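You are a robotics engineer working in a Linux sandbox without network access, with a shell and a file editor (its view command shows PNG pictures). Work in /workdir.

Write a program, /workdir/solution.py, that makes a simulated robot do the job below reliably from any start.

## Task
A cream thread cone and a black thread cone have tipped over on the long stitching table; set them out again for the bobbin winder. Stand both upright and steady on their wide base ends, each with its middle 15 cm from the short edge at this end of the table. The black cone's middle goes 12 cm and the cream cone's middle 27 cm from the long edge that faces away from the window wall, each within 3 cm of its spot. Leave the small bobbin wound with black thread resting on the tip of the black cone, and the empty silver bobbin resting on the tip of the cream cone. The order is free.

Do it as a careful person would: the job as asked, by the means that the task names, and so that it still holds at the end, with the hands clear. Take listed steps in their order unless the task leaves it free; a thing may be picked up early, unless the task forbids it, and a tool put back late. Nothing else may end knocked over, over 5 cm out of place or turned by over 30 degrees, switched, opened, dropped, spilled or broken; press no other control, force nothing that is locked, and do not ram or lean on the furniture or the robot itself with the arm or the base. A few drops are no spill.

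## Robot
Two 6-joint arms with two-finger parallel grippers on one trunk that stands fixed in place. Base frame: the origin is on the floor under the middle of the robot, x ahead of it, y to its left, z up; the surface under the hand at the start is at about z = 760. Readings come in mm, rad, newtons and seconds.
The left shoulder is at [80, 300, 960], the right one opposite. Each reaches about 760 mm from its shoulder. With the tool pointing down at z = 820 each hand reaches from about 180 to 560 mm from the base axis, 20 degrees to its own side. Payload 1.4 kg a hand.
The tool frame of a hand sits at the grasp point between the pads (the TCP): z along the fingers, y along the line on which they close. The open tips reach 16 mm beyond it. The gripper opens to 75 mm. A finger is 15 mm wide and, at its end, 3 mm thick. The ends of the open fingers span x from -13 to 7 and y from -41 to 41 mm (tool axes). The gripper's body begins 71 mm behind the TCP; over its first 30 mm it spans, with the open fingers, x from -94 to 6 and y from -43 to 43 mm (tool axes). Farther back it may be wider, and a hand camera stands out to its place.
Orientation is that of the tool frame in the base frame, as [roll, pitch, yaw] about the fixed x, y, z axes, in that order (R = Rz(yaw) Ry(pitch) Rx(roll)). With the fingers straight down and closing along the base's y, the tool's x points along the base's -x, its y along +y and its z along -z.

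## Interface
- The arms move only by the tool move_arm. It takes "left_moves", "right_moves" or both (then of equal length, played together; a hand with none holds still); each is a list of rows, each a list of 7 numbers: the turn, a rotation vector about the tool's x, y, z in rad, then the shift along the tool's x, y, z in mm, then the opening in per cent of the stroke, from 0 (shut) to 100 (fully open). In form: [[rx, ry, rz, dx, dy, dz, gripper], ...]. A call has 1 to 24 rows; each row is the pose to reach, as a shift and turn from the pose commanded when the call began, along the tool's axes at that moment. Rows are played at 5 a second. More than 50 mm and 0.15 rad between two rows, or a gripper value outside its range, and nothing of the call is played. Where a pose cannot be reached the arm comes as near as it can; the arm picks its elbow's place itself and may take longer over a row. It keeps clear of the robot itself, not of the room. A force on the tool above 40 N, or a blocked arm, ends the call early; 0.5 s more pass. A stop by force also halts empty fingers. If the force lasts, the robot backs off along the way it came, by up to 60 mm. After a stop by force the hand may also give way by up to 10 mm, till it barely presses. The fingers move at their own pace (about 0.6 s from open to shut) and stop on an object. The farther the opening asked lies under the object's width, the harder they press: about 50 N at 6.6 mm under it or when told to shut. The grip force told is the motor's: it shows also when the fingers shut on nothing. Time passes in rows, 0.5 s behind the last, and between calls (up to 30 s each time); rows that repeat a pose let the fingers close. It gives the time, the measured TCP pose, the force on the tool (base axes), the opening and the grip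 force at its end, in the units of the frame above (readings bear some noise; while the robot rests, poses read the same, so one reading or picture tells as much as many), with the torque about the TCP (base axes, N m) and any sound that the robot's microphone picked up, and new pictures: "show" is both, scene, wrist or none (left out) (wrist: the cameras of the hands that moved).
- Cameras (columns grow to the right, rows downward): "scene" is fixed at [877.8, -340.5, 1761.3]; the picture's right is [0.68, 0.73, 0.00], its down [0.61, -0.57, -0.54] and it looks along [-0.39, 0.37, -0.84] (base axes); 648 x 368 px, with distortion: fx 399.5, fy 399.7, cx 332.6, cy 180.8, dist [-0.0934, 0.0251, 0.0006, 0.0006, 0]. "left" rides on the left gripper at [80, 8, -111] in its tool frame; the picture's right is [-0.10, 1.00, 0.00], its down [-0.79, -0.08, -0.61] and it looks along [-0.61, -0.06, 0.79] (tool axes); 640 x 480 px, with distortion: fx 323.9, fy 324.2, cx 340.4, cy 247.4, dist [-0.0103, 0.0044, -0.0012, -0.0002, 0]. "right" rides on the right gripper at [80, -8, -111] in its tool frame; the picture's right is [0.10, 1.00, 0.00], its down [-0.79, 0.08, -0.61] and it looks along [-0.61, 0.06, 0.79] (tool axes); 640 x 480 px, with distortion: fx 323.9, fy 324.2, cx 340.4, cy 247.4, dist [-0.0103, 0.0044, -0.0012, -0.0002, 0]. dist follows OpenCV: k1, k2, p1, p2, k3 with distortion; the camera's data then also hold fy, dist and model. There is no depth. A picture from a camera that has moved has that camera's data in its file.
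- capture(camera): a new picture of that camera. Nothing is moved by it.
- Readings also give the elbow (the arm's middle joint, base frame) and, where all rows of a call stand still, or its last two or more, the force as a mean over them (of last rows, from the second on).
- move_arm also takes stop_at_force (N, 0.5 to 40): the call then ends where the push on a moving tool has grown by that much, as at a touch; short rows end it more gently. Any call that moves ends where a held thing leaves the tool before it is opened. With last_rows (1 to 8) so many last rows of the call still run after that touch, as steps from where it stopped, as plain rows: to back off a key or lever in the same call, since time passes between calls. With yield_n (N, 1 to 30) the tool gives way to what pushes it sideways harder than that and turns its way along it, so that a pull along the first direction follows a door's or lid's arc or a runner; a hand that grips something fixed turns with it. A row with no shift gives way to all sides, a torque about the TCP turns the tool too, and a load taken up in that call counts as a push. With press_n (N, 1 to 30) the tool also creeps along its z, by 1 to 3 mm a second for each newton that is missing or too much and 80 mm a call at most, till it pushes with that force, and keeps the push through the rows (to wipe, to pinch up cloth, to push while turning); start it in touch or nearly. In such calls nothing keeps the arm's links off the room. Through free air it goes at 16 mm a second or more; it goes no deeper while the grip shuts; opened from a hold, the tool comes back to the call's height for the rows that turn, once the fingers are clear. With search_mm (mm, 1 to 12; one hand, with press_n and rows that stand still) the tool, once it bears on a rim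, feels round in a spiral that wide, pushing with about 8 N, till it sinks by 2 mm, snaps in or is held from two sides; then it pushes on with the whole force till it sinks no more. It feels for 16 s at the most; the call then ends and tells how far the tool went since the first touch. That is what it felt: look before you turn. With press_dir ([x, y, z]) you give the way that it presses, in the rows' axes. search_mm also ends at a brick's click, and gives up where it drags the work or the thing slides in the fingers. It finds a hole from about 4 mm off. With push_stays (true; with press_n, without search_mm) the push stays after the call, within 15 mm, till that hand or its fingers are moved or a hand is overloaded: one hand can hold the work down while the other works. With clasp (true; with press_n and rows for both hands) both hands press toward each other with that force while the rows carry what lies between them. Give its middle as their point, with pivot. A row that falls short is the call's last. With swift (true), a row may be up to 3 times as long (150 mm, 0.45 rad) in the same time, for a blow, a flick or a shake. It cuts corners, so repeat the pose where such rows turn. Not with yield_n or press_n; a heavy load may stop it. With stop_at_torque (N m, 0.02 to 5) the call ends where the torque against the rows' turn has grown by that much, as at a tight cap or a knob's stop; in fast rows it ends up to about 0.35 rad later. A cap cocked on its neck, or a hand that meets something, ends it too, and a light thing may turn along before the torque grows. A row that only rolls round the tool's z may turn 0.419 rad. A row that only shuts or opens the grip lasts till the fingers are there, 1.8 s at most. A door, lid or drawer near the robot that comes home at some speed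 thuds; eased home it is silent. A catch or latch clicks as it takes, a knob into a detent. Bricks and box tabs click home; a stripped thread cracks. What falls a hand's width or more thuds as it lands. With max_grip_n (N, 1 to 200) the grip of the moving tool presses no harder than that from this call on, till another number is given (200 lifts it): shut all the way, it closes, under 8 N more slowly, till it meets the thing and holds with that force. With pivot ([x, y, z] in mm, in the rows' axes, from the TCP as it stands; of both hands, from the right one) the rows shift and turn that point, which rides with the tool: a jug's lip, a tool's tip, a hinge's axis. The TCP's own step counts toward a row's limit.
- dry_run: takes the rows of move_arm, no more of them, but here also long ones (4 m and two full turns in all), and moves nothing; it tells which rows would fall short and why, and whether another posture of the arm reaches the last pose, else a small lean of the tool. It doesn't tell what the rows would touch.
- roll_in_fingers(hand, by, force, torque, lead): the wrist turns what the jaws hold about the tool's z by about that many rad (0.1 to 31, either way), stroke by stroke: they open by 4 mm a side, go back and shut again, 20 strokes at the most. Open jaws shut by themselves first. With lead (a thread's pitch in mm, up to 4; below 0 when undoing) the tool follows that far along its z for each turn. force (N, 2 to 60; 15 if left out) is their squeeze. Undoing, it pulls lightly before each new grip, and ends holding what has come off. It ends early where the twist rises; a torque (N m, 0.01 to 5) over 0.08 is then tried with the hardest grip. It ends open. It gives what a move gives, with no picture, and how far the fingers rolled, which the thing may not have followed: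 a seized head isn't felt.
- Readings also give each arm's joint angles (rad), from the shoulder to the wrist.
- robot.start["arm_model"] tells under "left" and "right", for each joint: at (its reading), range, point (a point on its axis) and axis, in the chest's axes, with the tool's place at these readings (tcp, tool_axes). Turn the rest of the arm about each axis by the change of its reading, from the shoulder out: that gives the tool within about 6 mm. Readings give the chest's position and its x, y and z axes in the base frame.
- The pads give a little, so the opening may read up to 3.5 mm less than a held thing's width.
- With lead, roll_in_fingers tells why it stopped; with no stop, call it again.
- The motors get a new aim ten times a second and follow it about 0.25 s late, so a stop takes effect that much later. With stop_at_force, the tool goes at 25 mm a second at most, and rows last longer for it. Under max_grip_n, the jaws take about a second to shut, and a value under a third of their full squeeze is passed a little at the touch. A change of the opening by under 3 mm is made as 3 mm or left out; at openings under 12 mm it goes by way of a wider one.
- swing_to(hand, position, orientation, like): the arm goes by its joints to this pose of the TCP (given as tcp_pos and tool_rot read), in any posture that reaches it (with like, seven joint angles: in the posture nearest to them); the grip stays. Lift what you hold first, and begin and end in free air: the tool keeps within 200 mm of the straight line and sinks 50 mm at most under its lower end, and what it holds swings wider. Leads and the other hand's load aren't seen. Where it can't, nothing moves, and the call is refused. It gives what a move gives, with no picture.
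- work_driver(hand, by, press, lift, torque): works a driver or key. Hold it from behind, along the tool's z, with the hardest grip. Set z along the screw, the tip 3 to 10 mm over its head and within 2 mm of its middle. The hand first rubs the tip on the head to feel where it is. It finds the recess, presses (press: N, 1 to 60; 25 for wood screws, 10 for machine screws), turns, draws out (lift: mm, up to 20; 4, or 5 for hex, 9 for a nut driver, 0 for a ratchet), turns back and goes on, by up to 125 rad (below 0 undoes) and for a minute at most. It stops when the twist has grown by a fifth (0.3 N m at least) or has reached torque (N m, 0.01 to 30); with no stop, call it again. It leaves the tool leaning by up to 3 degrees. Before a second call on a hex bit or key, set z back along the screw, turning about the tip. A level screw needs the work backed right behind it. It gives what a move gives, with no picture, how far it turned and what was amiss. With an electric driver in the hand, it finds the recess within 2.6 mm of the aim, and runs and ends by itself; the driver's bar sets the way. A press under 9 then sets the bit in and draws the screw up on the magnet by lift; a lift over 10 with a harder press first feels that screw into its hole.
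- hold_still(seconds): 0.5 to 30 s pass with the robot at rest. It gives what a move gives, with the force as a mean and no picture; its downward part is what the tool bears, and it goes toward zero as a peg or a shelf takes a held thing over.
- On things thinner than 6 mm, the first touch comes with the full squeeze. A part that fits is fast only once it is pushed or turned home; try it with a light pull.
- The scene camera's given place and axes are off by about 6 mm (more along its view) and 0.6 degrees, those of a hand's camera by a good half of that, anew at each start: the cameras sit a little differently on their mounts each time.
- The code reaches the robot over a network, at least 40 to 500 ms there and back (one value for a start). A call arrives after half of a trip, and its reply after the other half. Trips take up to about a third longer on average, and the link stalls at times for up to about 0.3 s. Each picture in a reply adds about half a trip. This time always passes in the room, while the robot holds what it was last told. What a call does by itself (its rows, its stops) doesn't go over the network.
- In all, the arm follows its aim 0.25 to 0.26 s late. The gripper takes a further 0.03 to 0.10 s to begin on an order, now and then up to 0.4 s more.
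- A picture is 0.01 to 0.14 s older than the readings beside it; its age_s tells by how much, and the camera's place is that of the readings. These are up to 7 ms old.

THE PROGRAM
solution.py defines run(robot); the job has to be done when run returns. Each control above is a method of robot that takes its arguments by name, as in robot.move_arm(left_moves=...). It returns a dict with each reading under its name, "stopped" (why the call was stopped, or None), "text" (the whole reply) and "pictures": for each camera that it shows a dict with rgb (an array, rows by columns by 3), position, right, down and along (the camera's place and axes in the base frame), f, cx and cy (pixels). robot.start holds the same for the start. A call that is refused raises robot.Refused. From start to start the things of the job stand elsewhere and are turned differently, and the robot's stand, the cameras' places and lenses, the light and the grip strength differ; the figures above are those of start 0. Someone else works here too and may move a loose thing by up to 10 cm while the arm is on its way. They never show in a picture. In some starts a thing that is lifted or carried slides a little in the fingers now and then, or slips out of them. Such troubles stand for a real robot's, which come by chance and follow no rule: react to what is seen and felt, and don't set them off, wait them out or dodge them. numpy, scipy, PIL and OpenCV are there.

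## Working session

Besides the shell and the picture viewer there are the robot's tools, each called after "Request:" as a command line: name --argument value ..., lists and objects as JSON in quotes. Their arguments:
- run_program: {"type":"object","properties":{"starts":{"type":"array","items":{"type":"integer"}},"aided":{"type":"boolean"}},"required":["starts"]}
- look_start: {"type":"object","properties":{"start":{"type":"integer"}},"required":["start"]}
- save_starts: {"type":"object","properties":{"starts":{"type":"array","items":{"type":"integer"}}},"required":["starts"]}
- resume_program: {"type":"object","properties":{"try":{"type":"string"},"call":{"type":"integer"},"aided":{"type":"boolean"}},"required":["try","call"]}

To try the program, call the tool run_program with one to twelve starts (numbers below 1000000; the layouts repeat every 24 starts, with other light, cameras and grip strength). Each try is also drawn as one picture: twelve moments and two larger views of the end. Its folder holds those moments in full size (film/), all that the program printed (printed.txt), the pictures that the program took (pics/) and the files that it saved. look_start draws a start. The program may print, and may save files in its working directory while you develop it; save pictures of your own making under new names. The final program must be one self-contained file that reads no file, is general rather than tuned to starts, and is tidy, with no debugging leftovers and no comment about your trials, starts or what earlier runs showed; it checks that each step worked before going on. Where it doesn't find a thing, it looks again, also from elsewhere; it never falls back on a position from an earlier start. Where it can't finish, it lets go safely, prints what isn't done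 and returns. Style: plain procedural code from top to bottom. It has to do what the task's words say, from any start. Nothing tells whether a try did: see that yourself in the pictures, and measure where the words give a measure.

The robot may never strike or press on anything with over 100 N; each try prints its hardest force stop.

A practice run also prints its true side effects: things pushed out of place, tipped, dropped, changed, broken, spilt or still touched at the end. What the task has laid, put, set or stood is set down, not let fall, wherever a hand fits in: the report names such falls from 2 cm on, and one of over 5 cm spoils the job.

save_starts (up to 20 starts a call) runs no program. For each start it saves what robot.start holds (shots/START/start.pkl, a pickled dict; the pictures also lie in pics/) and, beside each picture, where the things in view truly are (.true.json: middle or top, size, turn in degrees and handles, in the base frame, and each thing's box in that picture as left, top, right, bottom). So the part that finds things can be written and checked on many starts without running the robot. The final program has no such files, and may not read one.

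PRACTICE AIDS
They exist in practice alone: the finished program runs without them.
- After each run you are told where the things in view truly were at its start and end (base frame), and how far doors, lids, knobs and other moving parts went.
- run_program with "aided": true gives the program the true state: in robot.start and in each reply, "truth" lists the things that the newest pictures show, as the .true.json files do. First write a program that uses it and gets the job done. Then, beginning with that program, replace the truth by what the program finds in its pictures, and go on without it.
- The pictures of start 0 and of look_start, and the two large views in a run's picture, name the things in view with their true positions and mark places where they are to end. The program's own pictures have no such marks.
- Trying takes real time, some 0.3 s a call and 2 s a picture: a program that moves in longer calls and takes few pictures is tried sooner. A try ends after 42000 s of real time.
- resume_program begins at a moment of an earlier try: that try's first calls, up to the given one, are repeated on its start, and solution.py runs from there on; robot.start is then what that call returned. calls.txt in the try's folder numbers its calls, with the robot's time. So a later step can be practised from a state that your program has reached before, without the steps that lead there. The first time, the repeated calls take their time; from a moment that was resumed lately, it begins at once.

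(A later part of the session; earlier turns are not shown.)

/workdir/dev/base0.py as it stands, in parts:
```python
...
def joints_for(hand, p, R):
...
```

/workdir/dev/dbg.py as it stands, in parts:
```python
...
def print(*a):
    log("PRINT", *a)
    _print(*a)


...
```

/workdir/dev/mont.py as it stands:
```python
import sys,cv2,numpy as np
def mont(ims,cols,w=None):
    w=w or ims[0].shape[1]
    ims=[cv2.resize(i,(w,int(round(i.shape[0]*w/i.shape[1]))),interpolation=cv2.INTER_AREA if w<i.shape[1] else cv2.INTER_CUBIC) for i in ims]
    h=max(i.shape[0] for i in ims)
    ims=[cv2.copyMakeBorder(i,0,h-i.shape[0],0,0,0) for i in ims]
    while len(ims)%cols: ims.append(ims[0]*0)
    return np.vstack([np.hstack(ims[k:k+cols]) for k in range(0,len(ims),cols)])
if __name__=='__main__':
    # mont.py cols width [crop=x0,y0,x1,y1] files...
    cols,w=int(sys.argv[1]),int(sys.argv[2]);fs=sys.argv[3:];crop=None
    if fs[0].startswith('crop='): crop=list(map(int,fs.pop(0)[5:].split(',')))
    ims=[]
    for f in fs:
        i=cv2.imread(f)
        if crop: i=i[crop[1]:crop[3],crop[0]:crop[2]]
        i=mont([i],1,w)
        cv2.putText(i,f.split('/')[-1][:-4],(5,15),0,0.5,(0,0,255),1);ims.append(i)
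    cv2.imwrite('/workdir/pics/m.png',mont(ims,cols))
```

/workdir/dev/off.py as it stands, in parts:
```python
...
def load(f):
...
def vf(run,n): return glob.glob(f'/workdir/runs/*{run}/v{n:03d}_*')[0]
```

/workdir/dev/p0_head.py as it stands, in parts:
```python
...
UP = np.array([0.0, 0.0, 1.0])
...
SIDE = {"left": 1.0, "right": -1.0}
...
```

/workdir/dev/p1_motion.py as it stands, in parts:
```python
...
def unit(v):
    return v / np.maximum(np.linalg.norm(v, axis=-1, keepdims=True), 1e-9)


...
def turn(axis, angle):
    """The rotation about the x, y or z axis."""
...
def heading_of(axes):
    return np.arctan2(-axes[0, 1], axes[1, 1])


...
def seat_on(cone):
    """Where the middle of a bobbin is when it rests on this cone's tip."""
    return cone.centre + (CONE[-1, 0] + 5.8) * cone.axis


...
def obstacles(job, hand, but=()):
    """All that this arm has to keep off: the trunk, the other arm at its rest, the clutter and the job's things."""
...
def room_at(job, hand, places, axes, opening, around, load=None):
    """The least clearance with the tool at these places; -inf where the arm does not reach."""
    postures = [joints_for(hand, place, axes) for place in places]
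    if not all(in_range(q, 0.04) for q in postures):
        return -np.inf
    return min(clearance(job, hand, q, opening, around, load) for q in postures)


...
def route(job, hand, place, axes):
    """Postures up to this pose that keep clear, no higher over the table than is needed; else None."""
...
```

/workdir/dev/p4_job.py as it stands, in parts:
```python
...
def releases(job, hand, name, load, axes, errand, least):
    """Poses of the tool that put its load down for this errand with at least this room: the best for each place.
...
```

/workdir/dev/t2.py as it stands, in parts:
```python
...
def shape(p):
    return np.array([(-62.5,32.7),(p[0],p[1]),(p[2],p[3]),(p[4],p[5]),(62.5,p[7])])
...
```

```bash
cd /workdir; cat dev/p3_find.py; cat dev/dbg.py; cat dev/off.py; cat dev/t63.py; cat dev/lg.sh; cat dev/build.sh
```

```text
# ---------------------------------------------------------------- what the pictures show

def colours_at(view, points):
    """The colours at these points; NaN where the picture does not show them."""
    pixels = project(view, points)
    shown = in_picture(view, pixels) & (sample(view.hidden, pixels) == 0)
    return np.where(shown[..., None], sample(view.rgb, pixels), np.nan)


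def white_in(view):
    pixels = view.rgb[::4, ::4].reshape(-1, 3)
    return np.median(pixels[pixels.min(1) >= np.percentile(pixels.min(1), 85)], axis=0)


def is_coloured(view, colours):
    """Whether these are strong colours, once the camera's colour cast is taken out."""
    white = white_in(view)
    colours = colours * white.mean() / white
    return colours.max(-1) - colours.min(-1) > 0.3 * (colours.max(-1) + 25.0)


def table_in(view):
    """The corner where the near short edge meets the long edge away from the window, and the table's axes."""
    def step_up(points, inward, span):
        inner, outer = (colours_at(view, points + sign * span * inward).mean(-1) for sign in (1, -1))
        return np.nan_to_num((inner - outer) / (inner + outer + 60.0))

    origin, white = np.array([0.0, 450.0, TABLE_Z]), np.percentile(view.rgb.mean(2), 95)
    along, across = np.arange(80.0, 800.0, 4.0), np.arange(0.0, 1200.0, 4.0)
    grid = np.stack(np.broadcast_arrays(along[:, None], across, 0.0), -1)
    width = int(TABLE_WIDTH / 4.0)
    best = (0.0, None, None)
    for angle in np.radians(np.arange(-15.0, 15.1, 1.5)):
        axes = np.diag([1.0, -1.0, 1.0]) @ turn("z", angle)
        points = origin + grid @ axes
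        end, side = (np.tanh(5 * step_up(points, axes[k], 8.0)) for k in (0, 1))
        end = np.cumsum(end * np.nan_to_num(colours_at(view, points + 20.0 * axes[0]).mean(-1) / white) ** 2, 1)
        side = np.cumsum(side[::-1], 0)[::-1]
        score = (end[:, width:] - end[:, :-width] + side[:, :-width] - side[:, width:])[:len(along) // 2]
        if score.max() > best[0]:
            best = (score.max(), points[np.unravel_index(score.argmax(), score.shape)], axes)
    score, corner, axes = best
    if score < 120.0:
        return None
    for reach in (14.0, 6.0):
        offsets, equations, misses = np.arange(-reach, reach + 0.1, 0.5), [], []
        for k, length in ((0, TABLE_WIDTH), (1, 380.0)):
            for run_along in np.arange(15.0, length - 10.0, 6.0):
                rise_in = step_up(corner + run_along * axes[1 - k] + offsets[:, None] * axes[k], axes[k], 2.5)
                if rise_in.max() > 0.1 and 0 < rise_in.argmax() < len(offsets) - 1:
                    equations.append([1 - k, k, run_along * (2 * k - 1)])
                    misses.append(offsets[rise_in.argmax()])
        equations, misses = np.array(equations), np.array(misses)
        if len(misses) < 30 or equations[:, :2].sum(0).min() < 10:
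            return None
        weights = np.ones(len(misses))
        for _ in range(6):
            shift = np.linalg.lstsq(equations * weights[:, None], misses * weights, rcond=None)[0]
            weights = 1 / np.hypot(1, (equations @ shift - misses) / 1.5)
        corner, axes = corner + shift[:2] @ axes[:2], axes @ turn("z", shift[2])
    return corner, axes


def table_grid(job, step):
    """Places on the part of the table that the arms can work on, and a little beyond its edges."""
    along, across = np.meshgrid(np.arange(-25.0, 580.0, step), np.arange(-25.0, TABLE_WIDTH, step))
    return on_table(job, along.ravel(), across.ravel())


def clutter_in(job, view):
    """Balls for the coloured things on the table: they stand wherever a whole column looks coloured."""
    places = table_grid(job, 25.0)
    places = places[table_margin(job, places) > 0]
    taken = places[is_coloured(view, colours_at(view, places[:, None] + np.outer([6, 40, 75], UP))).all(1)]
    return np.vstack([balls(taken + height * UP, 20.0) for height in (20.0, 50.0, 80.0, 105.0)])


def band_pixels(view, thing, lower, upper):
    """Pixels that show a round thing between two rims (height, radius)."""
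    towards = unit(np.cross(thing.axis, np.cross(view.position - thing.centre, thing.axis)))
    angles = np.linspace(-np.pi, np.pi, 36, endpoint=False)[:, None]
    outward = np.cos(angles) * towards + np.sin(angles) * np.cross(thing.axis, towards)
    normals = unit((upper[0] - lower[0]) * outward + (lower[1] - upper[1]) * thing.axis)
    points = np.array([thing.centre + height * thing.axis + radius * outward
                       for height, radius in np.linspace(lower, upper, 8)[1:-1]])
    pixels = project(view, points[np.sum(unit(view.position - points) * normals, -1) > 0.3])
    return pixels[in_picture(view, pixels) & (sample(view.hidden, pixels) == 0)]


def is_plain(view, thing):
    """Whether a fit looks as plain as a cone's side or a bobbin's top, unlike print or a heap of things."""
    pixels = band_pixels(view, thing, *(CONE[1:3] if thing.shape is CONE else [(5.75, 9.5), (5.75, 0.0)]))
    return np.sum(np.linalg.norm(sample(view.edges, pixels), axis=-1) > 1.5) < max(len(pixels) / 3, 4)


def cone_name(view, cone):
    """'black' or 'cream', by how light and how yellow the thread is beside the table; None if it is neither."""
    thread = sample(view.rgb, np.vstack([band_pixels(view, cone, *CONE[k:k + 2]) for k in (1, 2)]))
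    if len(thread) < 9 or is_coloured(view, np.median(thread, axis=0)):
        return None
    white = white_in(view)
    not_overexposed = view.rgb[(view.rgb.max(2) < 245) & (view.rgb.min(2) > 0.55 * white.min())]
    cast = np.median(np.vstack([not_overexposed, white]), axis=0)
    red, green, blue = np.median(thread, axis=0) / cast * cast.mean() / white.mean()
    creaminess = (red + green + blue) / 3 + 5.0 * ((red + green) / 2 - blue)
    return "black" if creaminess < 0.34 else "cream" if creaminess > 0.39 else None


def sound_fits(view, found, apart):
    """Those of these fits that are good, the best first, without any that is the same thing again."""
    kept = []
    for thing in sorted(found, key=lambda thing: -thing.merit):
        off_rays = [np.cross(thing.centre - other.centre, unit(other.centre - view.position)) for other in kept]
        if thing.score > FIRST_MATCH and is_plain(view, thing) and all(np.linalg.norm(v) > apart for v in off_rays):
            kept.append(thing)
    return kept


def cones_in(view, places):
    """The cones that lie or stand on these places of the table."""
    colours = colours_at(view, places + LYING_HEIGHT * UP)
    grey = places[np.isfinite(colours[:, 0]) & ~is_coloured(view, colours)]
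    lying = [lying_axis(heading) for heading in np.radians(np.arange(0, 360, 9))]
    return sound_fits(view, search(view, CONE, grey + LYING_HEIGHT * UP, lying, 6.0, 6)
                      + search(view, CONE, places + CONE[-1, 0] * UP, [UP], 6.0, 3), 38.0)


def bobbins_in(view, places):
    return sound_fits(view, search(view, SOME_BOBBIN, places + SOME_BOBBIN[-1, 0] * UP, [UP], 2.5, 7), 16.0)


def is_side_view(view, thing):
    return unit(view.position - thing.centre)[2] < np.sin(np.radians(22.0))


def sight(view, thing, radius):
    """Where a picture shows a thing that should be within this radius of its noted place; else None.

    From the side a bobbin shows which one it is, and then its size tells how far off it is.
    """
    is_cone = thing.shape is CONE
    if not is_cone and is_side_view(view, thing):
        ray = unit(thing.centre - view.position)
        centres = grid_round(thing.centre, radius, 2.0, np.linalg.svd(ray[None])[2][1:])
        found = [bobbin for shape, depth in product(BOBBINS.values(), (-14.0, 0.0, 14.0))
                 for bobbin in search(view, shape, centres + depth * ray, [UP], 2.0, 1, SIDE_LOOSENESS)]
    else:
        found = [fit(view, thing, looseness(view, thing.centre))]
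        if found[0].score < 0.6:
            step = 4.0 if is_cone else 2.0
            axes = [thing.axis] if stands(thing) else [turn("z", angle) @ thing.axis for angle in (-0.1, 0.0, 0.1)]
            found += search(view, thing.shape, grid_round(thing.centre, radius, step), axes, step, 2)
    found = [other for other in found if other.score > (CONE_MATCH if is_cone else BOBBIN_MATCH)]
    return max((other for other in found if is_plain(view, other)), key=lambda other: other.score, default=None)


def bobbin_on_tip(view, cone, name):
    """The bobbin that rests on this cone's tip; else None. Off the middle, the bare tip may look like one."""
    seat = seat_on(cone)
    for bobbin in search(view, BOBBINS[name], grid_round(seat, 12.0, 2.0), [cone.axis], 2.0, 3,
                         np.array([10.0, 10.0, 1.5, 0.02, 0.02, 0.2])):
        off_middle = np.linalg.norm(bobbin.centre - seat)
        if off_middle < 13.0 and bobbin.score > TIP_MATCH + 0.01 * off_middle:
            return bobbin
    return None


def hide(view, cone):
    """Keep a cone, and what may rest on its tip, from being taken for something else."""
    heights = np.array([-52.0, -38.0, -22.0, -5.0, 12.0, 30.0, 52.0, 64.0])
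    cover(view, balls(cone.centre + np.outer(heights, cone.axis), [32, 31, 30, 28, 26, 25, 15, 16]))


def take_in(job, view):
    """Note the clutter, cones and bobbins that a hand's picture shows; gives the names of the things seen.

    The bobbins look alike: each gets the name of the nearest one known, and the fingers tell later which it is.
    """
    def in_sight(places):
        return places[np.linalg.norm(places - view.position, axis=1) < 2.0 * (view.position[2] - TABLE_Z) + 60.0]

    job.clutter["hand"] = clutter_in(job, view)
    view, seen = SimpleNamespace(**{**vars(view), "hidden": view.hidden.copy()}), {}
    for name in SPOTS.keys() & job.done:
        hide(view, sight(view, job.things[name], 50.0) or job.things[name])
    if SPOTS.keys() - job.done:
        for cone in cones_in(view, in_sight(table_grid(job, 6.0))):
            name = cone_name(view, cone)
            if name is not None and name not in job.done:
                seen.setdefault(name, cone)
            hide(view, cone)
    for bobbin in bobbins_in(view, in_sight(table_grid(job, 2.5))):
        apart = {name: level_distance(job.things[name].centre, bobbin.centre) if name in job.things else 90.0
                 for name in CONE_OF if name not in job.done and name not in seen}
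        if apart and min(apart.values()) < 140.0:
            seen[min(apart, key=apart.get)] = bobbin
    job.things.update(seen)
    return seen.keys()


# ---------------------------------------------------------------- looking round

def find_table(job):
    """Find the table in the scene camera's picture; if the arms are in the way, they move and it looks again."""
    for shift in ((0.0, 0.0, 0.0), (0.0, 0.0, 120.0), (40.0, 110.0, 60.0)):
        for hand in SIDE:
            park(job, hand, np.array(shift))
        view = look(job, "scene")
        table = table_in(view)
        if table is not None:
            job.corner, job.table_axes = table
            post = on_table(job, *RAIL_POST, np.arange(0.0, RAIL_HEIGHT, 20.0))
            bar = on_table(job, np.arange(RAIL_POST[0], 800.0, 20.0), RAIL_POST[1], RAIL_HEIGHT)
            job.rail = balls(np.vstack([post, bar]), 25.0)
            job.clutter["scene"] = clutter_in(job, view)
            return


def look_at(job, target, side, height, hands=tuple(SIDE)):
    """A picture of a place from a hand at this height over the table, facing as nearly as it can to this side."""
    options = []
    for hand in hands:
        around = obstacles(job, hand)
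        for heading, lean in product(np.radians(np.arange(-90, 91, 15)), np.radians((0, 15, 30, 45))):
            axes = tool_axes(heading, lean)
            place = target + axes[:, 2] * (TABLE_Z + height - target[2]) / axes[2, 2]
            room = room_at(job, hand, [place], axes, STROKE, around)
            if room > 15.0:
                cost = abs(heading - side) + abs(lean - 0.3) + effort(job, hand, place, axes) - min(room, 40.0) / 40
                options.append((cost, hand, place, axes))
    if not options:
        return None
    _, hand, place, axes = min(options, key=lambda option: option[0])
    make_way(job, hand)
    job.opening[hand] = STROKE
    travel(job, hand, place, axes)
    return look(job, hand)


def survey(job):
    """Look over the table, from its end to where the arms' reach ends."""
    for along in WIDE_LOOKS:
        view = look_at(job, on_table(job, along, TABLE_WIDTH / 2), LOOKING_SIDES[0], 220.0)
        if view is not None:
            take_in(job, view)


def hunt(job, name):
    """Look for a thing where it was last, then all over the table, from far and near and from several sides."""
    targets = [(job.last_seen.pop(name), 170.0)] if name in job.last_seen else []
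    targets += [(on_table(job, along, TABLE_WIDTH / 2), 220.0) for along in WIDE_LOOKS[::-1]]
    targets += [(on_table(job, *place), 170.0) for place in product((80.0, 240.0, 400.0), (450.0, 290.0, 110.0))]
    for side, (target, height) in product(LOOKING_SIDES, targets):
        view = look_at(job, target, side, height)
        if view is not None and name in take_in(job, view):
            return True
    return False


def views_of(job, name, hand=None):
    """Pictures of a standing cone, one by one: from where this hand is, then from several sides."""
    if hand is not None:
        yield look(job, hand)
    for side in LOOKING_SIDES:
        view = look_at(job, job.things[name].centre + 20.0 * UP, side, 190.0)
        if view is not None:
            yield view


def footing(view, cone):
    """How well the foot of a standing cone fits: an edge belongs at its rim, and none across the thread above it."""
    towards = unit((view.position - cone.centre) * [1, 1, 0])
    outward = np.array([turn("z", angle) @ towards for angle in np.linspace(-0.8, 0.8, 9)])[:, None]
    heights = np.arange(-65.0, 21.0, 2.5)[:, None]
    pixels = project(view, cone.centre + heights * UP + np.interp(heights, *CONE.T) * outward)
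    match = edge_match(sample(view.edges, pixels), unit(pixels[:, -1:] - pixels[:, :1]))
    match *= sample(view.hidden, pixels) == 0
    return np.mean(match[:, :5].max(1) - match[:, 8:].max(1))


def align_with_scene(job, name, cone):
    """Shift the table so that it lies to this standing cone as the scene camera shows it, if it does."""
    view = look(job, "scene")
    centre = cone.centre * [1, 1, 0] + (TABLE_Z + CONE[-1, 0]) * UP
    shape = CROWNED_CONE if is_crowned(job, name) else CONE
    found = search(view, shape, grid_round(centre, 70.0, 3.0), [UP], 3.0, 6)
    seen = max(found, key=lambda other: other.merit + 0.3 * footing(view, other), default=None)
    if seen is None or seen.score < (HELD_MATCH if job.held else FREE_MATCH):
        return False
    shift = (centre - seen.centre) * [1, 1, 0]
    job.scene_shift = job.scene_shift + shift
    job.corner = job.corner + shift
    job.rail = job.rail + np.r_[shift, 0.0]
    job.clutter["scene"] = job.clutter["scene"] + np.r_[shift, 0.0]
    return True


import pickle, time, copy
np.set_printoptions(precision=1, suppress=True, linewidth=220)
_D = SimpleNamespace(n=0, job=None, t0=time.time(), truth=None, fits=[])
_print = print


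def log(*a):
    with open("log.txt", "a") as f:
        _print((f"[{_D.job.reply['time_s']:.0f}|{time.time() - _D.t0:.0f}] " if _D.job else "") + " ".join(map(str, a)).replace("np.float64", "").replace("array", ""), file=f)


def print(*a):
    log("PRINT", *a)
    _print(*a)


def _s(t):
    if t is None:
        return "None"
    return f"({getattr(t, 'score', 0):.2f} {t.centre} ax {(100 * t.axis).round().astype(int)})"


def _wrap(name, before=None, after=None):
    f = globals()[name]

    def g(*a, **k):
        if hasattr(a[0], "robot"):
            _D.job = a[0]
        if before:
            log(name, before(*a, **k))
        r = f(*a, **k)
        if after:
            log(name, "->", after(r, *a, **k))
        return r
    globals()[name] = g


_follow = follow


def follow(job, hand, poses, pace=30.0, **o):
    _D.job = job
    try:
        _follow(job, hand, poses, pace, **o)
    finally:
        r = job.reply
        ex = {a: b for a, b in r.items() if not a.startswith(("left_", "right_", "chest", "left joints", "right joints")) and a not in ("pictures", "truth", "text", "taken", "time_s", "stopped")}
        p, R = read_pose(job, hand)
        log("      mv", hand, len(poses), "at", p, "defl", p - job.aim[hand][0], "F", r[hand + "_force"], "q2 %.2f" % joints_for(hand, p, R)[2], "op", r[hand + "_opening"], r[hand + "_grasp_force"], ("EXTRA", ex) if ex else "")


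_look = look


def look(job, camera):
    _D.job = job
    robot, got = job.robot, {}
    smalls = []

    def capture(camera):
        got["r"] = robot.capture(camera=camera)
        smalls.append(cv2.resize(np.asarray(got["r"]["pictures"][camera]["rgb"], np.float32).mean(2), (160, 120), interpolation=cv2.INTER_AREA))
        return got["r"]
    job.robot = SimpleNamespace(capture=capture, hold_still=robot.hold_still)
    try:
        view = _look(job, camera)
    finally:
        job.robot = robot
    import inspect
    tag = [f.function for f in inspect.stack(0)[1:5] if f.function not in ("g", "look_at", "views_of")][0]
    state = {k: v for k, v in vars(job).items() if k != "robot"}
    state["reply"] = {k: v for k, v in job.reply.items() if k not in ("pictures", "arm_model", "truth")}
    v = {k: x for k, x in vars(view).items() if k not in ("edges", "rgb", "hidden", "glare")}
    pickle.dump(dict(job=state, view=v, rgb=cv2.imencode(".png", view.rgb)[1], hidden=cv2.imencode(".png", view.hidden)[1], truth=got["r"].get("truth")), open(f"v{_D.n:03d}_{camera}_{tag}.pkl", "wb"))
    log(f"  LOOK {_D.n} {camera} {tag}", [int(100 * np.percentile(np.abs(a / a.mean() - b / b.mean()), 99)) for a, b in zip(smalls, smalls[1:])], "TRUE " + "; ".join(f"{t['name'][:6]} {t['centre']} {t['tilt']}" for t in got["r"]["truth"] if "centre" in t and ('cone' in t['name'] or 'bobbin' in t['name'])) if got["r"].get("truth") else "")
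    _D.n += 1
    _D.fits = []
    return view


_wrap("table_in", after=lambda r, v: r and (r[0], np.degrees(r[1][0, 1])))
_wrap("cones_in", after=lambda r, v, *a: " ".join(_s(t) + str(cone_name(v, t)) for t in r if t.score > .25))
_wrap("bobbins_in", after=lambda r, v, *a: " ".join(_s(t) for t in r))
_wrap("place_over_tip", after=lambda r, job, h, height=None: (height, r - read_pose(job, h)[0]))
_wrap("reach_round", after=lambda r, job, n, g: _s(in_tool(r, *read_pose(job, g.hand))))
_wrap("name_by_feel", after=lambda r, job, n, w: (n, w, r))
_fit = fit


def fit(view, guess, loose):
    _D.fits.append(_fit(view, guess, loose))
    return _D.fits[-1]


_wrap("take_in", after=lambda r, job, v: (list(r), "clutter", len(job.clutter["hand"]) // 4, "mounts", {h: len(m) for h, m in job.mount_errors.items()}))
_wrap("sight", after=lambda r, v, t, rad: _s(r) + (f" moved {r.centre - t.centre}" if r else f" {[round(t.score, 2) for t in _D.fits[-3:]]}"))
_wrap("bobbin_on_tip", after=lambda r, v, c, n: _s(r) + (f" off {r.centre - seat_on(c)}" if r else ""))
_wrap("plan_grasp", after=lambda g, job, n, e: f"{n} {e} {g.hand} cost {g.cost:.2f} {g.place} head {np.degrees(heading_of(g.axes)):.0f} lean {np.degrees(np.arccos(-g.axes[2, 2])):.0f} op {g.opening} room {room_at(job, g.hand, [g.place], g.axes, g.opening, obstacles(job, g.hand, [n])):.0f}")
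_wrap("carry", after=lambda r, job, h, e: r and f"{e} {r[0]} head {np.degrees(heading_of(r[1])):.0f} lean {np.degrees(np.arccos(-r[1][2, 2])):.0f}")
_wrap("check_load", after=lambda r, job, h: (_s(job.load[h]), [round(t.score, 2) for t in _D.fits]))
_wrap("align_with_scene", after=lambda r, job, n, c: (r, "shift", job.scene_shift, "corner", job.corner, {n: (c.centre - spot(job, n))[:2] for n in SPOTS if off_spot(job, n, c) < 80}))
for _n in ("attend_to", "hunt", "pick_up", "put_aside", "let_go", "recover", "review", "touch_down", "check_cone", "check_bobbin", "check_spot"):
    _wrap(_n, before=lambda job, *a: "=== " + " ".join(str(x) for x in a if not isinstance(x, np.ndarray)))
_run = run


def run(robot):
    try:
        _run(robot)
    finally:
        log("END", _D.job.done, _D.job.attempts)
import sys,glob,pickle,json,time
sys.path.insert(0,'/workdir/dev')
from mont import mont
import os
for _p in ('p0_head','p1_motion','p2_vision','p3_find','p4_job'):
    if os.path.exists(f'/workdir/dev/{_p}.py'): exec(compile(open(f'/workdir/dev/{_p}.py').read(),_p,'exec'))
np.set_printoptions(precision=1,suppress=True,linewidth=220)
NS=SimpleNamespace
def true_corner(s):
    t=json.load(open(f'/workdir/shots/{s%24}/pics/000_scene.true.json'))['things']
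    b=t[1]['centre'];return np.array([250+50*round((b[0]-634)/50),150+50*round((b[1]-65)/50),760.])
MOUNTS={}
def fake(r,s):
    job=NS(reply=r,robot=NS(capture=lambda camera:r),mount_errors=MOUNTS.setdefault(s,{h:[] for h in SIDE}),load={h:None for h in SIDE},scene_shift=np.zeros(3),corner=true_corner(s),table_axes=np.diag([1.,-1,1]),cones={},bobbins=[],clutter=np.zeros((0,4)))
    job.rail=balls(np.vstack([on_table(job,*RAIL_POST,np.arange(0,450,20.0)),on_table(job,np.arange(100,900,20.0),RAIL_POST[1],450)]),25)
    return job
def snapview(f):
    r=pickle.load(open(f,'rb'));job=fake(r,int(f.split('start')[-1].split('/')[0].split('_')[0]))
    return job,look(job,list(r['pictures'])[0]),r.get('truth')
def startview(s,cam='scene'):
    r=pickle.load(open(f'/workdir/shots/{s}/start.pkl','rb'));job=fake(r,s)
    return job,look(job,cam),json.load(open(f'/workdir/shots/{s}/pics/000_scene.true.json'))['things']
def draw(view,things,k=2,crop=None,text=''):
    im=view.rgb[...,::-1].copy()
    e=view.hidden-cv2.erode(view.hidden,np.ones((3,3),np.uint8));im[e>0]=(255,128,0)
    im=cv2.resize(im,None,fx=k,fy=k,interpolation=cv2.INTER_CUBIC)
    for t,c in zip(things,[(0,0,255),(0,200,0),(255,0,255),(0,200,255)]*5):
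        for p in outline_in_picture(view,t)[1]: cv2.circle(im,tuple(np.round(((p+.5)*k-.5)).astype(int).tolist()),1,c,-1)
    if crop is not None:
        im=cv2.getRectSubPix(im,(int(crop[2]*k),int(crop[3]*k)),(float(crop[0]*k),float(crop[1]*k)))
    cv2.putText(im,text,(4,14),0,0.5,(255,0,0),1)
    return im
def save(ims,cols,w=None): cv2.imwrite('/workdir/pics/m.png',mont(ims,cols,w))
def load(f):
    d=pickle.load(open(f,'rb'));job=NS(**d['job']);v=NS(**d['view'])
    v.rgb=cv2.imdecode(d['rgb'],1);v.hidden=cv2.imdecode(d['hidden'],0);v.edges=sharp_edges(v.rgb);v.glare=glare_in(v.rgb)
    for t in [*job.things.values(),*[l for l in job.load.values() if l]]:
        if len(t.shape)==len(CONE): t.shape=CONE
    for t in job.things.values():
        if t.shape is not CONE: t.shape=SOME_BOBBIN
    T=[t for t in d['truth'] or [] if 'centre' in t and ('cone' in t['name'] or 'bobbin' in t['name'])]
    return job,v,T
def hand_views(pat='01[123]_*'): return [f for f in sorted(glob.glob(f'/workdir/runs/{pat}/v*.pkl')) if '_scene_' not in f]
def vf(run,n): return glob.glob(f'/workdir/runs/*{run}/v{n:03d}_*')[0]
from off import *
import off
for f in sorted(glob.glob('/workdir/runs/019_start137/v*check_load.pkl')):
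    job,v,T=load(f);h=[k for k in SIDE if job.load[k]][0]
    if job.held!='wound' or 'black' not in job.done or read_pose(job,h)[0][2]>805: continue
    print(f[-30:],job.things['black'].centre,job.things['cream'].centre,job.corner,{k:len(c) for k,c in job.clutter.items()})
    for p,a in releases(job,h,job.held,job.load[h],job.aim[h][1],'tip',-3.):
        around=obstacles(job,h)
        print('  ',p,'head %.0f'%np.degrees(heading_of(a)),room_at(job,h,[p+35*UP],a,0.,around,job.load[h]),joints_for(h,p+35*UP,a).round(2).tolist(),route(job,h,p+35*UP,a) is None)
#!/bin/bash
# lg.sh run [from-regex] : condensed log ; T=1 keeps truth
f=$(ls -d /workdir/runs/*$1)/log.txt
if [ -n "$MV" ]; then cat $f; else grep -v -E "  mv |touch_down|sight -> None \[(0.0, )?0.0\]|_in -> $" $f; fi | if [ -n "$T" ]; then sed -E 's/\.0//g'; else sed -E 's/TRUE.*//'; fi | sed -E 's/, .mounts.*//; s/\|[0-9]+\]/]/' | awk -v p="${2:-.}" '$0~p{f=1} f' | cut -c1-${W:-170}
#!/bin/bash
cd /workdir/dev
if [ "$1" = final ]; then cat p0_head.py p1_motion.py p2_vision.py p3_find.py p4_job.py > ../solution.py
else cat p0_head.py p1_motion.py p2_vision.py p3_find.py p4_job.py dbg.py > ../solution.py; fi
python3 -m py_compile ../solution.py && wc -l ../solution.py; rm -rf ../__pycache__
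```

```bash
cd /workdir/dev; export OMP_NUM_THREADS=1 OPENBLAS_NUM_THREADS=1; ls ../runs | tail -20; ./lg.sh 019_start137 'attend_to === wound' 2>/dev/null | head -90
```

```text
017_start100
017_start106
017_start107
017_start129
018_start120
018_start121
018_start123
018_start125
018_start126
018_start127
018_start128
018_start132
019_start133
019_start134
019_start135
019_start136
019_start137
019_start138
019_start139
019_start140
[211] attend_to === wound
[211] pick_up === wound ['tip', 'aside']
[211] plan_grasp -> wound ['tip', 'aside'] right cost -2.28 [ 509.3 -286.6  763.5] head 12 lean 15 op 48.0 room 31
[216]   LOOK 36 right hover_over [1] 
[216] sight -> None [0.0, (0.15)]
[216] bobbins_in -> (0.86 [ 548.6 -162.8  779.9] ax [ -1   0 100]) (0.71 [ 518.  -289.1  761. ] ax [ -4   1 100])
[216] take_in -> (['empty', 'wound'], 'clutter', 1
[216] plan_grasp -> wound ['tip', 'aside'] right cost -2.47 [ 516.1 -289.5  771.9] head 12 lean 15 op 48.0 room 29
[220]   LOOK 37 right hover_over [5] 
[220] sight -> (0.74 [ 543.6 -169.7  778.6] ax [ -3  -1 100]) moved [-5.  -6.8 -1.3]
[220] sight -> (0.76 [ 512.9 -291.4  761.1] ax [-10  -1 100]) moved [-5.1 -2.3  0.1]
[223]   LOOK 38 right reach_round [7] 
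[223] sight -> (0.75 [ 512.4 -291.9  761.2] ax [-12   0  99]) moved [-0.5 -0.5  0.1]
[226]   LOOK 39 right reach_round [3] 
[226] sight -> (0.66 [ 512.3 -292.   760.5] ax [-14   0  99]) moved [-0.1 -0.1 -0.8]
[232]   LOOK 40 right reach_round [7] 
[232] sight -> (0.72 [ 512.4 -292.3  761.6] ax [ -6  -2 100]) moved [ 5.5  1.1 -4.1]
[232] reach_round -> (0.00 [-0.9 -0.4 11.7] ax [-19  -1 -98])
[237] name_by_feel -> ('wound', 23.0, 'wound')
[239]   LOOK 41 right check_load [0] 
[239] check_load -> ('(0.00 [-2.   0.2 13.6] ax [-13   1 -99])', [(0.7)])
[239] carry -> None
[239] put_aside === right
[242]   LOOK 42 right check_load [0] 
[242] check_load -> ('(0.00 [-2.6 -0.1 14.2] ax [-12   2 -99])', [(0.71)])
[242] carry -> aside [ 451.6 -283.9  779.6] head -4 lean 16
[246] let_go === right
[250] attend_to === empty
[250] pick_up === empty ['tip', 'aside']
[250] plan_grasp -> empty ['tip', 'aside'] right cost -2.30 [ 541.7 -170.1  789.4] head 12 lean 15 op 48.0 room 22
[253]   LOOK 43 right hover_over [3] 
[253] sight -> None [0.0, (0.06)]
[253] bobbins_in -> (0.89 [ 544.9 -154.8  777.1] ax [  0  -1 100])
[253] take_in -> (['empty'], 'clutter', 4
[253] plan_grasp -> empty ['tip', 'aside'] right cost -2.41 [ 543.2 -155.5  788. ] head 24 lean 15 op 48.0 room 32
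[259]   LOOK 44 right hover_over [0] 
[259] sight -> (0.90 [ 541.2 -156.8  775.3] ax [ -1  -3 100]) moved [-3.7 -2.  -1.9]
[262]   LOOK 45 right reach_round [0] 
[262] sight -> (0.87 [ 540.6 -159.9  774. ] ax [ -2  -3 100]) moved [-0.7 -3.2 -1.3]
[266]   LOOK 46 right reach_round [2] 
[266] sight -> (0.79 [ 539.9 -161.   771.6] ax [ -3  -4 100]) moved [-0.7 -1.  -2.4]
[272]   LOOK 47 right reach_round [2] 
[272] sight -> (0.81 [ 540.2 -160.2  771.3] ax [ -3  -4 100]) moved [-4.5 -1.6  4.3]
[272] reach_round -> (0.00 [ 0.5  0.2 12. ] ax [-21  -2 -98])
[276] name_by_feel -> ('empty', 24.8, 'empty')
[278]   LOOK 48 right check_load [0] 
[278] check_load -> ('(0.00 [ 0.8 -0.2 12.4] ax [-22  -2 -98])', [(0.82)])
[283]   LOOK 49 right check_load [1] 
[283] check_load -> ('(0.00 [ 1.1 -0.1 12.2] ax [-22  -1 -97])', [(0.81)])
[283] carry -> tip [ 397.7 -135.7  906.9] head 0 lean 13
[283]   LOOK 50 right check_load [8] 
[283] check_load -> ('(0.00 [ 1.  -0.1 12.3] ax [-23  -1 -97])', [(0.82)])
[283] sight -> (0.60 [ 401.5 -123.   829.7] ax [ -6  -4 100]) moved [ 0.7 12.5  3.3]
[283] place_over_tip -> (None, ([  0. ,  11. , -30.4]))
[286]   LOOK 51 right check_load [6] 
[286] check_load -> ('(0.00 [ 0.9 -0.2 12.5] ax [-22  -1 -97])', [(0.79)])
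[286] sight -> (0.65 [ 400.1 -122.9  828.5] ax [ -6  -4 100]) moved [-1.4  0.1 -1.2]
[286] place_over_tip -> (None, ([ -0.5,   0.9, -13. ]))
[291]   LOOK 52 right check_load [0] 
[291] check_load -> ('(0.00 [ 0.5 -0.1 11.7] ax [-22  -3 -98])', [(0.77)])
[291] sight -> (0.69 [ 400.4 -125.4  828.3] ax [ -6  -5 100]) moved [ 0.3 -2.4 -0.2]
[291] place_over_tip -> ((902.7), ([ 5.5, -0.2, -1.6]))
[295]   LOOK 53 right check_load [6] 
[295] check_load -> ('(0.00 [ 0.   0.  12.5] ax [-20  -2 -98])', [(0.74)])
[295] sight -> (0.66 [ 399.9 -124.4  828.4] ax [ -6  -4 100]) moved [-0.5  0.9  0.1]
[295] place_over_tip -> ((902.7), ([-1.2,  0.3, -1.2]))
[295] let_go === right
[300] check_bobbin === empty right
[300]   LOOK 54 right check_bobbin [13] 
[300] sight -> (0.53 [ 401.9 -123.2  829.9] ax [ -5  -5 100]) moved [2.  1.2 1.5]
[300] bobbin_on_tip -> (0.66 [ 403.  -126.3  894.6] ax [ -4  -5 100]) off [ 4.8  0.  -3.4]
[300] attend_to === wound
[300] pick_up === wound ['tip', 'aside']
[300] plan_grasp -> wound ['tip', 'aside'] right cost -2.18 [ 453.4 -284.3  777.1] head 24 lean 15 op 48.0 room 33
[305]   LOOK 55 right hover_over [1] 
[305] sight -> None [(0.03)]
[305] sight -> (0.61 [ 407.4 -128.5  820. ] ax [ -4  -1 100]) moved [  5.5  -5.3 -10. ]
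[305] bobbins_in -> (0.73 [ 460.2 -281.4  754.8] ax [ -1   0 100])
[305] take_in -> (['wound'], 'clutter', 0
[305] plan_grasp -> wound ['tip', 'aside'] right cost -2.18 [ 458.4 -282.2  765.7] head 24 lean 15 op 48.0 room 35
[311]   LOOK 56 right hover_over [0] 
[311] sight -> (0.78 [ 458.5 -282.4  761.6] ax [ -3  -2 100]) moved [-1.7 -1.   6.8]
[314]   LOOK 57 right reach_round [3] 
[314] sight -> (0.78 [ 457.1 -282.5  762.1] ax [ -3  -3 100]) moved [-1.4 -0.1  0.4]
[317]   LOOK 58 right reach_round [0] 
[317] sight -> (0.69 [ 456.5 -283.1  761.4] ax [ -4  -3 100]) moved [-0.6 -0.6 -0.6]
[323]   LOOK 59 right reach_round [1] 
[323] sight -> (0.71 [ 457.  -282.2  761.8] ax [ -3  -4 100]) moved [ 4.6  3.  -4.1]
[323] reach_round -> (0.00 [-2.5  0.6 12.7] ax [-21  -3 -98])
[326] name_by_feel -> ('wound', 23.0, 'wound')
```

```bash
cd /workdir/dev; export OMP_NUM_THREADS=1 OPENBLAS_NUM_THREADS=1; cat > t63.py <<'EOF'
from off import *
import off
for n in (41,):
    f=vf('019_start137',n)
    job,v,T=load(f);h=[k for k in SIDE if job.load[k]][0]
    print(f[-30:],job.held,job.done,job.things['black'].centre,job.things['cream'].centre,job.corner,{k:len(c) for k,c in job.clutter.items()}, job.load[h].shape.shape)
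    for p,a in releases(job,h,job.held,job.load[h],job.aim[h][1],'tip',-3.):
        around=obstacles(job,h)
        print('  ',p,'head %.0f'%np.degrees(heading_of(a)),room_at(job,h,[p+35*UP],a,0.,around,job.load[h]),joints_for(h,p+35*UP,a).round(2).tolist(),route(job,h,p+35*UP,a) is None)
        print(job.clutter['hand'][:len(job.clutter['hand'])//4])
        print(job.clutter['scene'][:len(job.clutter['scene'])//4])
EOF
python3 t63.py
```

```text
t137/v041_right_check_load.pkl wound {'black', 'cream'} [404.6  17.6 829.4] [ 400.8 -135.5  826.4] [252.7 146.2 760. ] {'scene': 88, 'hand': 4} (6, 2)
```

```bash
cd /workdir/dev; export OMP_NUM_THREADS=1 OPENBLAS_NUM_THREADS=1; cat > t63.py <<'EOF'
from off import *
import off
f=vf('019_start137',41)
job,v,T=load(f);hand=h=[k for k in SIDE if job.load[k]][0]
load_=job.load[h];axes=job.aim[h][1];name='wound'
axis=axes@load_.axis
print(axis)
axes = Rotation.from_rotvec(unit(np.cross(axis, UP)) * np.arccos(min(axis[2], 1.0))).as_matrix() @ axes
print(axes[2,2])
centre=seat_on(job.things['black']);print(centre,job.things['black'].axis)
around=obstacles(job,h,['wound','black'])
print(job.clutter['hand'],job.clutter['scene'][:22].tolist())
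for spin in np.radians(np.arange(0,360,8)):
    turned=turn('z',spin)@axes;place=centre-turned@load_.centre
    qs=[joints_for(h,place+z*UP,turned) for z in (0,35,60)]
    print(int(np.degrees(heading_of(turned))),room_at(job,h,[place,place+35*UP,place+60*UP],turned,48.,around,load_),[q.round(2).tolist() for q in qs[::2]])
EOF
python3 t63.py
```

```text
[-0.1 -0.   1. ]
-0.9819052432635109
[402.7  20.3 897.6] [-0.  0.  1.]
[[802.7 145.6 780.   20. ]
 [802.7 145.6 810.   20. ]
 [802.7 145.6 840.   20. ]
 [802.7 145.6 865.   20. ]] [[752.6301924284207, 120.63768688280561, 780.0, 20.0], [777.6301758289494, 120.60887762564012, 780.0, 20.0], [802.6301592294778, 120.58006836847464, 780.0, 20.0], [827.6301426300063, 120.55125911130916, 780.0, 20.0], [802.6013499723124, 95.58008496794612, 780.0, 20.0], [827.6013333728408, 95.55127571078064, 780.0, 20.0], [752.4861461425935, -4.36223011983698, 780.0, 20.0], [777.4861295431219, -4.391039377002457, 780.0, 20.0], [802.4861129436504, -4.419848634167963, 780.0, 20.0], [827.4860963441788, -4.44865789133344, 780.0, 20.0], [752.4573368854278, -29.3622135203655, 780.0, 20.0], [777.4573202859565, -29.391022777530978, 780.0, 20.0], [802.4573036864849, -29.419832034696483, 780.0, 20.0], [827.4572870870134, -29.44864129186196, 780.0, 20.0], [752.4285276282624, -54.36219692089402, 780.0, 20.0], [777.428511028791, -54.3910061780595, 780.0, 20.0], [802.4284944293195, -54.419815435224976, 780.0, 20.0], [827.4284778298479, -54.44862469239048, 780.0, 20.0], [752.3997183710969, -79.36218032142254, 780.0, 20.0], [777.3997017716256, -79.39098957858802, 780.0, 20.0], [802.399685172154, -79.4197988357535, 780.0, 20.0], [827.3996685726825, -79.44860809291897, 780.0, 20.0]]
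12 -inf [[0.74, 0.82, 0.93, 1.23, 0.1, 0.52], [0.74, 0.94, 0.46, 1.57, 0.1, 0.52]]
20 -inf [[0.75, 0.82, 0.93, 1.21, 0.08, 0.39], [0.75, 0.93, 0.48, 1.55, 0.08, 0.39]]
28 -inf [[0.75, 0.82, 0.94, 1.2, 0.05, 0.25], [0.75, 0.93, 0.49, 1.54, 0.05, 0.25]]
36 -inf [[0.75, 0.82, 0.94, 1.2, 0.03, 0.12], [0.75, 0.92, 0.5, 1.53, 0.03, 0.12]]
44 -inf [[0.75, 0.81, 0.94, 1.19, 0.0, -0.02], [0.75, 0.92, 0.51, 1.52, 0.0, -0.02]]
52 -inf [[0.76, 0.81, 0.95, 1.19, -0.02, -0.15], [0.76, 0.92, 0.51, 1.52, -0.02, -0.15]]
60 -inf [[0.76, 0.81, 0.95, 1.2, -0.05, -0.29], [0.76, 0.92, 0.51, 1.53, -0.05, -0.29]]
68 -inf [[0.76, 0.81, 0.94, 1.21, -0.07, -0.42], [0.76, 0.92, 0.51, 1.54, -0.07, -0.42]]
76 -inf [[0.76, 0.81, 0.94, 1.22, -0.1, -0.56], [0.76, 0.92, 0.5, 1.55, -0.1, -0.56]]
84 -inf [[0.77, 0.82, 0.94, 1.24, -0.12, -0.69], [0.77, 0.93, 0.49, 1.57, -0.12, -0.69]]
92 -inf [[0.77, 0.82, 0.93, 1.26, -0.14, -0.83], [0.77, 0.93, 0.48, 1.6, -0.14, -0.83]]
100 -inf [[0.77, 0.82, 0.93, 1.28, -0.15, -0.97], [0.77, 0.94, 0.46, 1.63, -0.15, -0.97]]
108 -inf [[0.77, 0.82, 0.92, 1.31, -0.17, -1.11], [0.77, 0.95, 0.45, 1.66, -0.17, -1.11]]
116 -inf [[0.77, 0.83, 0.92, 1.33, -0.18, -1.25], [0.77, 0.96, 0.42, 1.69, -0.18, -1.25]]
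124 -inf [[0.77, 0.83, 0.91, 1.36, -0.19, -1.39], [0.77, 0.98, 0.39, 1.73, -0.19, -1.39]]
132 -inf [[0.77, 0.84, 0.9, 1.39, -0.19, -1.53], [0.77, 1.0, 0.35, 1.78, -0.19, -1.53]]
140 -inf [[0.77, 0.84, 0.89, 1.42, -0.19, -1.68], [0.77, 1.03, 0.29, 1.84, -0.19, -1.68]]
148 -inf [[0.77, 0.85, 0.88, 1.45, -0.19, -1.82], [0.77, 1.05, 0.24, 1.89, -0.19, -1.82]]
156 -inf [[0.77, 0.85, 0.87, 1.48, -0.18, -1.96], [0.77, 1.05, 0.24, 1.91, -0.18, -1.96]]
164 -inf [[0.77, 0.86, 0.87, 1.51, -0.17, -2.1], [0.77, 1.05, 0.24, 1.94, -0.17, -2.1]]
172 -inf [[0.77, 0.86, 0.86, 1.54, -0.15, -2.25], [0.77, 1.06, 0.24, 1.96, -0.15, -2.25]]
-179 -inf [[0.76, 0.86, 0.85, 1.56, -0.13, -2.39], [0.76, 1.06, 0.24, 1.98, -0.13, -2.39]]
-171 -inf [[0.76, 0.87, 0.85, 1.58, -0.11, -2.53], [0.76, 1.06, 0.24, 2.0, -0.11, -2.53]]
-163 -inf [[0.76, 0.87, 0.84, 1.6, -0.09, -2.67], [0.76, 1.06, 0.24, 2.01, -0.09, -2.67]]
-155 -inf [[0.76, 0.87, 0.84, 1.61, -0.07, -2.81], [0.76, 1.06, 0.24, 2.02, -0.07, -2.81]]
-147 -inf [[0.75, 0.88, 0.83, 1.62, -0.04, -2.95], [0.75, 1.06, 0.24, 2.03, -0.04, -2.95]]
-139 -inf [[0.75, 0.88, 0.83, 1.62, -0.01, -3.09], [0.75, 1.06, 0.24, 2.03, -0.01, -3.09]]
-131 -inf [[0.75, 0.88, 0.83, 1.63, 0.01, 3.05], [0.75, 1.06, 0.24, 2.03, 0.01, 3.05]]
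-123 -inf [[0.75, 0.88, 0.83, 1.62, 0.04, 2.91], [0.75, 1.06, 0.24, 2.03, 0.04, 2.91]]
-115 -inf [[0.74, 0.88, 0.82, 1.62, 0.06, 2.77], [0.74, 1.06, 0.24, 2.02, 0.06, 2.77]]
-107 -inf [[0.74, 0.88, 0.83, 1.6, 0.09, 2.63], [0.74, 1.06, 0.24, 2.01, 0.09, 2.63]]
-99 -inf [[0.74, 0.88, 0.83, 1.59, 0.11, 2.49], [0.74, 1.06, 0.24, 2.0, 0.11, 2.49]]
-91 -inf [[0.74, 0.88, 0.83, 1.57, 0.13, 2.35], [0.74, 1.06, 0.24, 1.98, 0.13, 2.35]]
-83 -inf [[0.74, 0.87, 0.84, 1.55, 0.15, 2.21], [0.74, 1.06, 0.24, 1.96, 0.15, 2.21]]
-75 -inf [[0.73, 0.87, 0.84, 1.53, 0.17, 2.07], [0.73, 1.06, 0.24, 1.94, 0.17, 2.07]]
-67 -inf [[0.73, 0.87, 0.85, 1.5, 0.18, 1.92], [0.73, 1.06, 0.24, 1.92, 0.18, 1.92]]
-59 -inf [[0.73, 0.86, 0.86, 1.47, 0.19, 1.78], [0.73, 1.06, 0.24, 1.89, 0.19, 1.78]]
-51 -inf [[0.73, 0.86, 0.86, 1.44, 0.19, 1.64], [0.73, 1.05, 0.24, 1.87, 0.19, 1.64]]
-43 -inf [[0.73, 0.85, 0.87, 1.41, 0.19, 1.5], [0.73, 1.05, 0.24, 1.84, 0.19, 1.5]]
-35 -inf [[0.73, 0.85, 0.88, 1.38, 0.19, 1.36], [0.73, 1.05, 0.24, 1.81, 0.19, 1.36]]
-27 -inf [[0.73, 0.84, 0.89, 1.35, 0.18, 1.22], [0.73, 1.04, 0.27, 1.77, 0.18, 1.22]]
-19 -inf [[0.74, 0.84, 0.9, 1.32, 0.17, 1.08], [0.74, 1.0, 0.35, 1.71, 0.17, 1.08]]
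-11 -inf [[0.74, 0.83, 0.91, 1.29, 0.16, 0.94], [0.74, 0.98, 0.39, 1.66, 0.16, 0.94]]
-3 -inf [[0.74, 0.83, 0.92, 1.27, 0.14, 0.8], [0.74, 0.96, 0.42, 1.63, 0.14, 0.8]]
4 -inf [[0.74, 0.83, 0.92, 1.25, 0.12, 0.66], [0.74, 0.95, 0.45, 1.6, 0.12, 0.66]]
```

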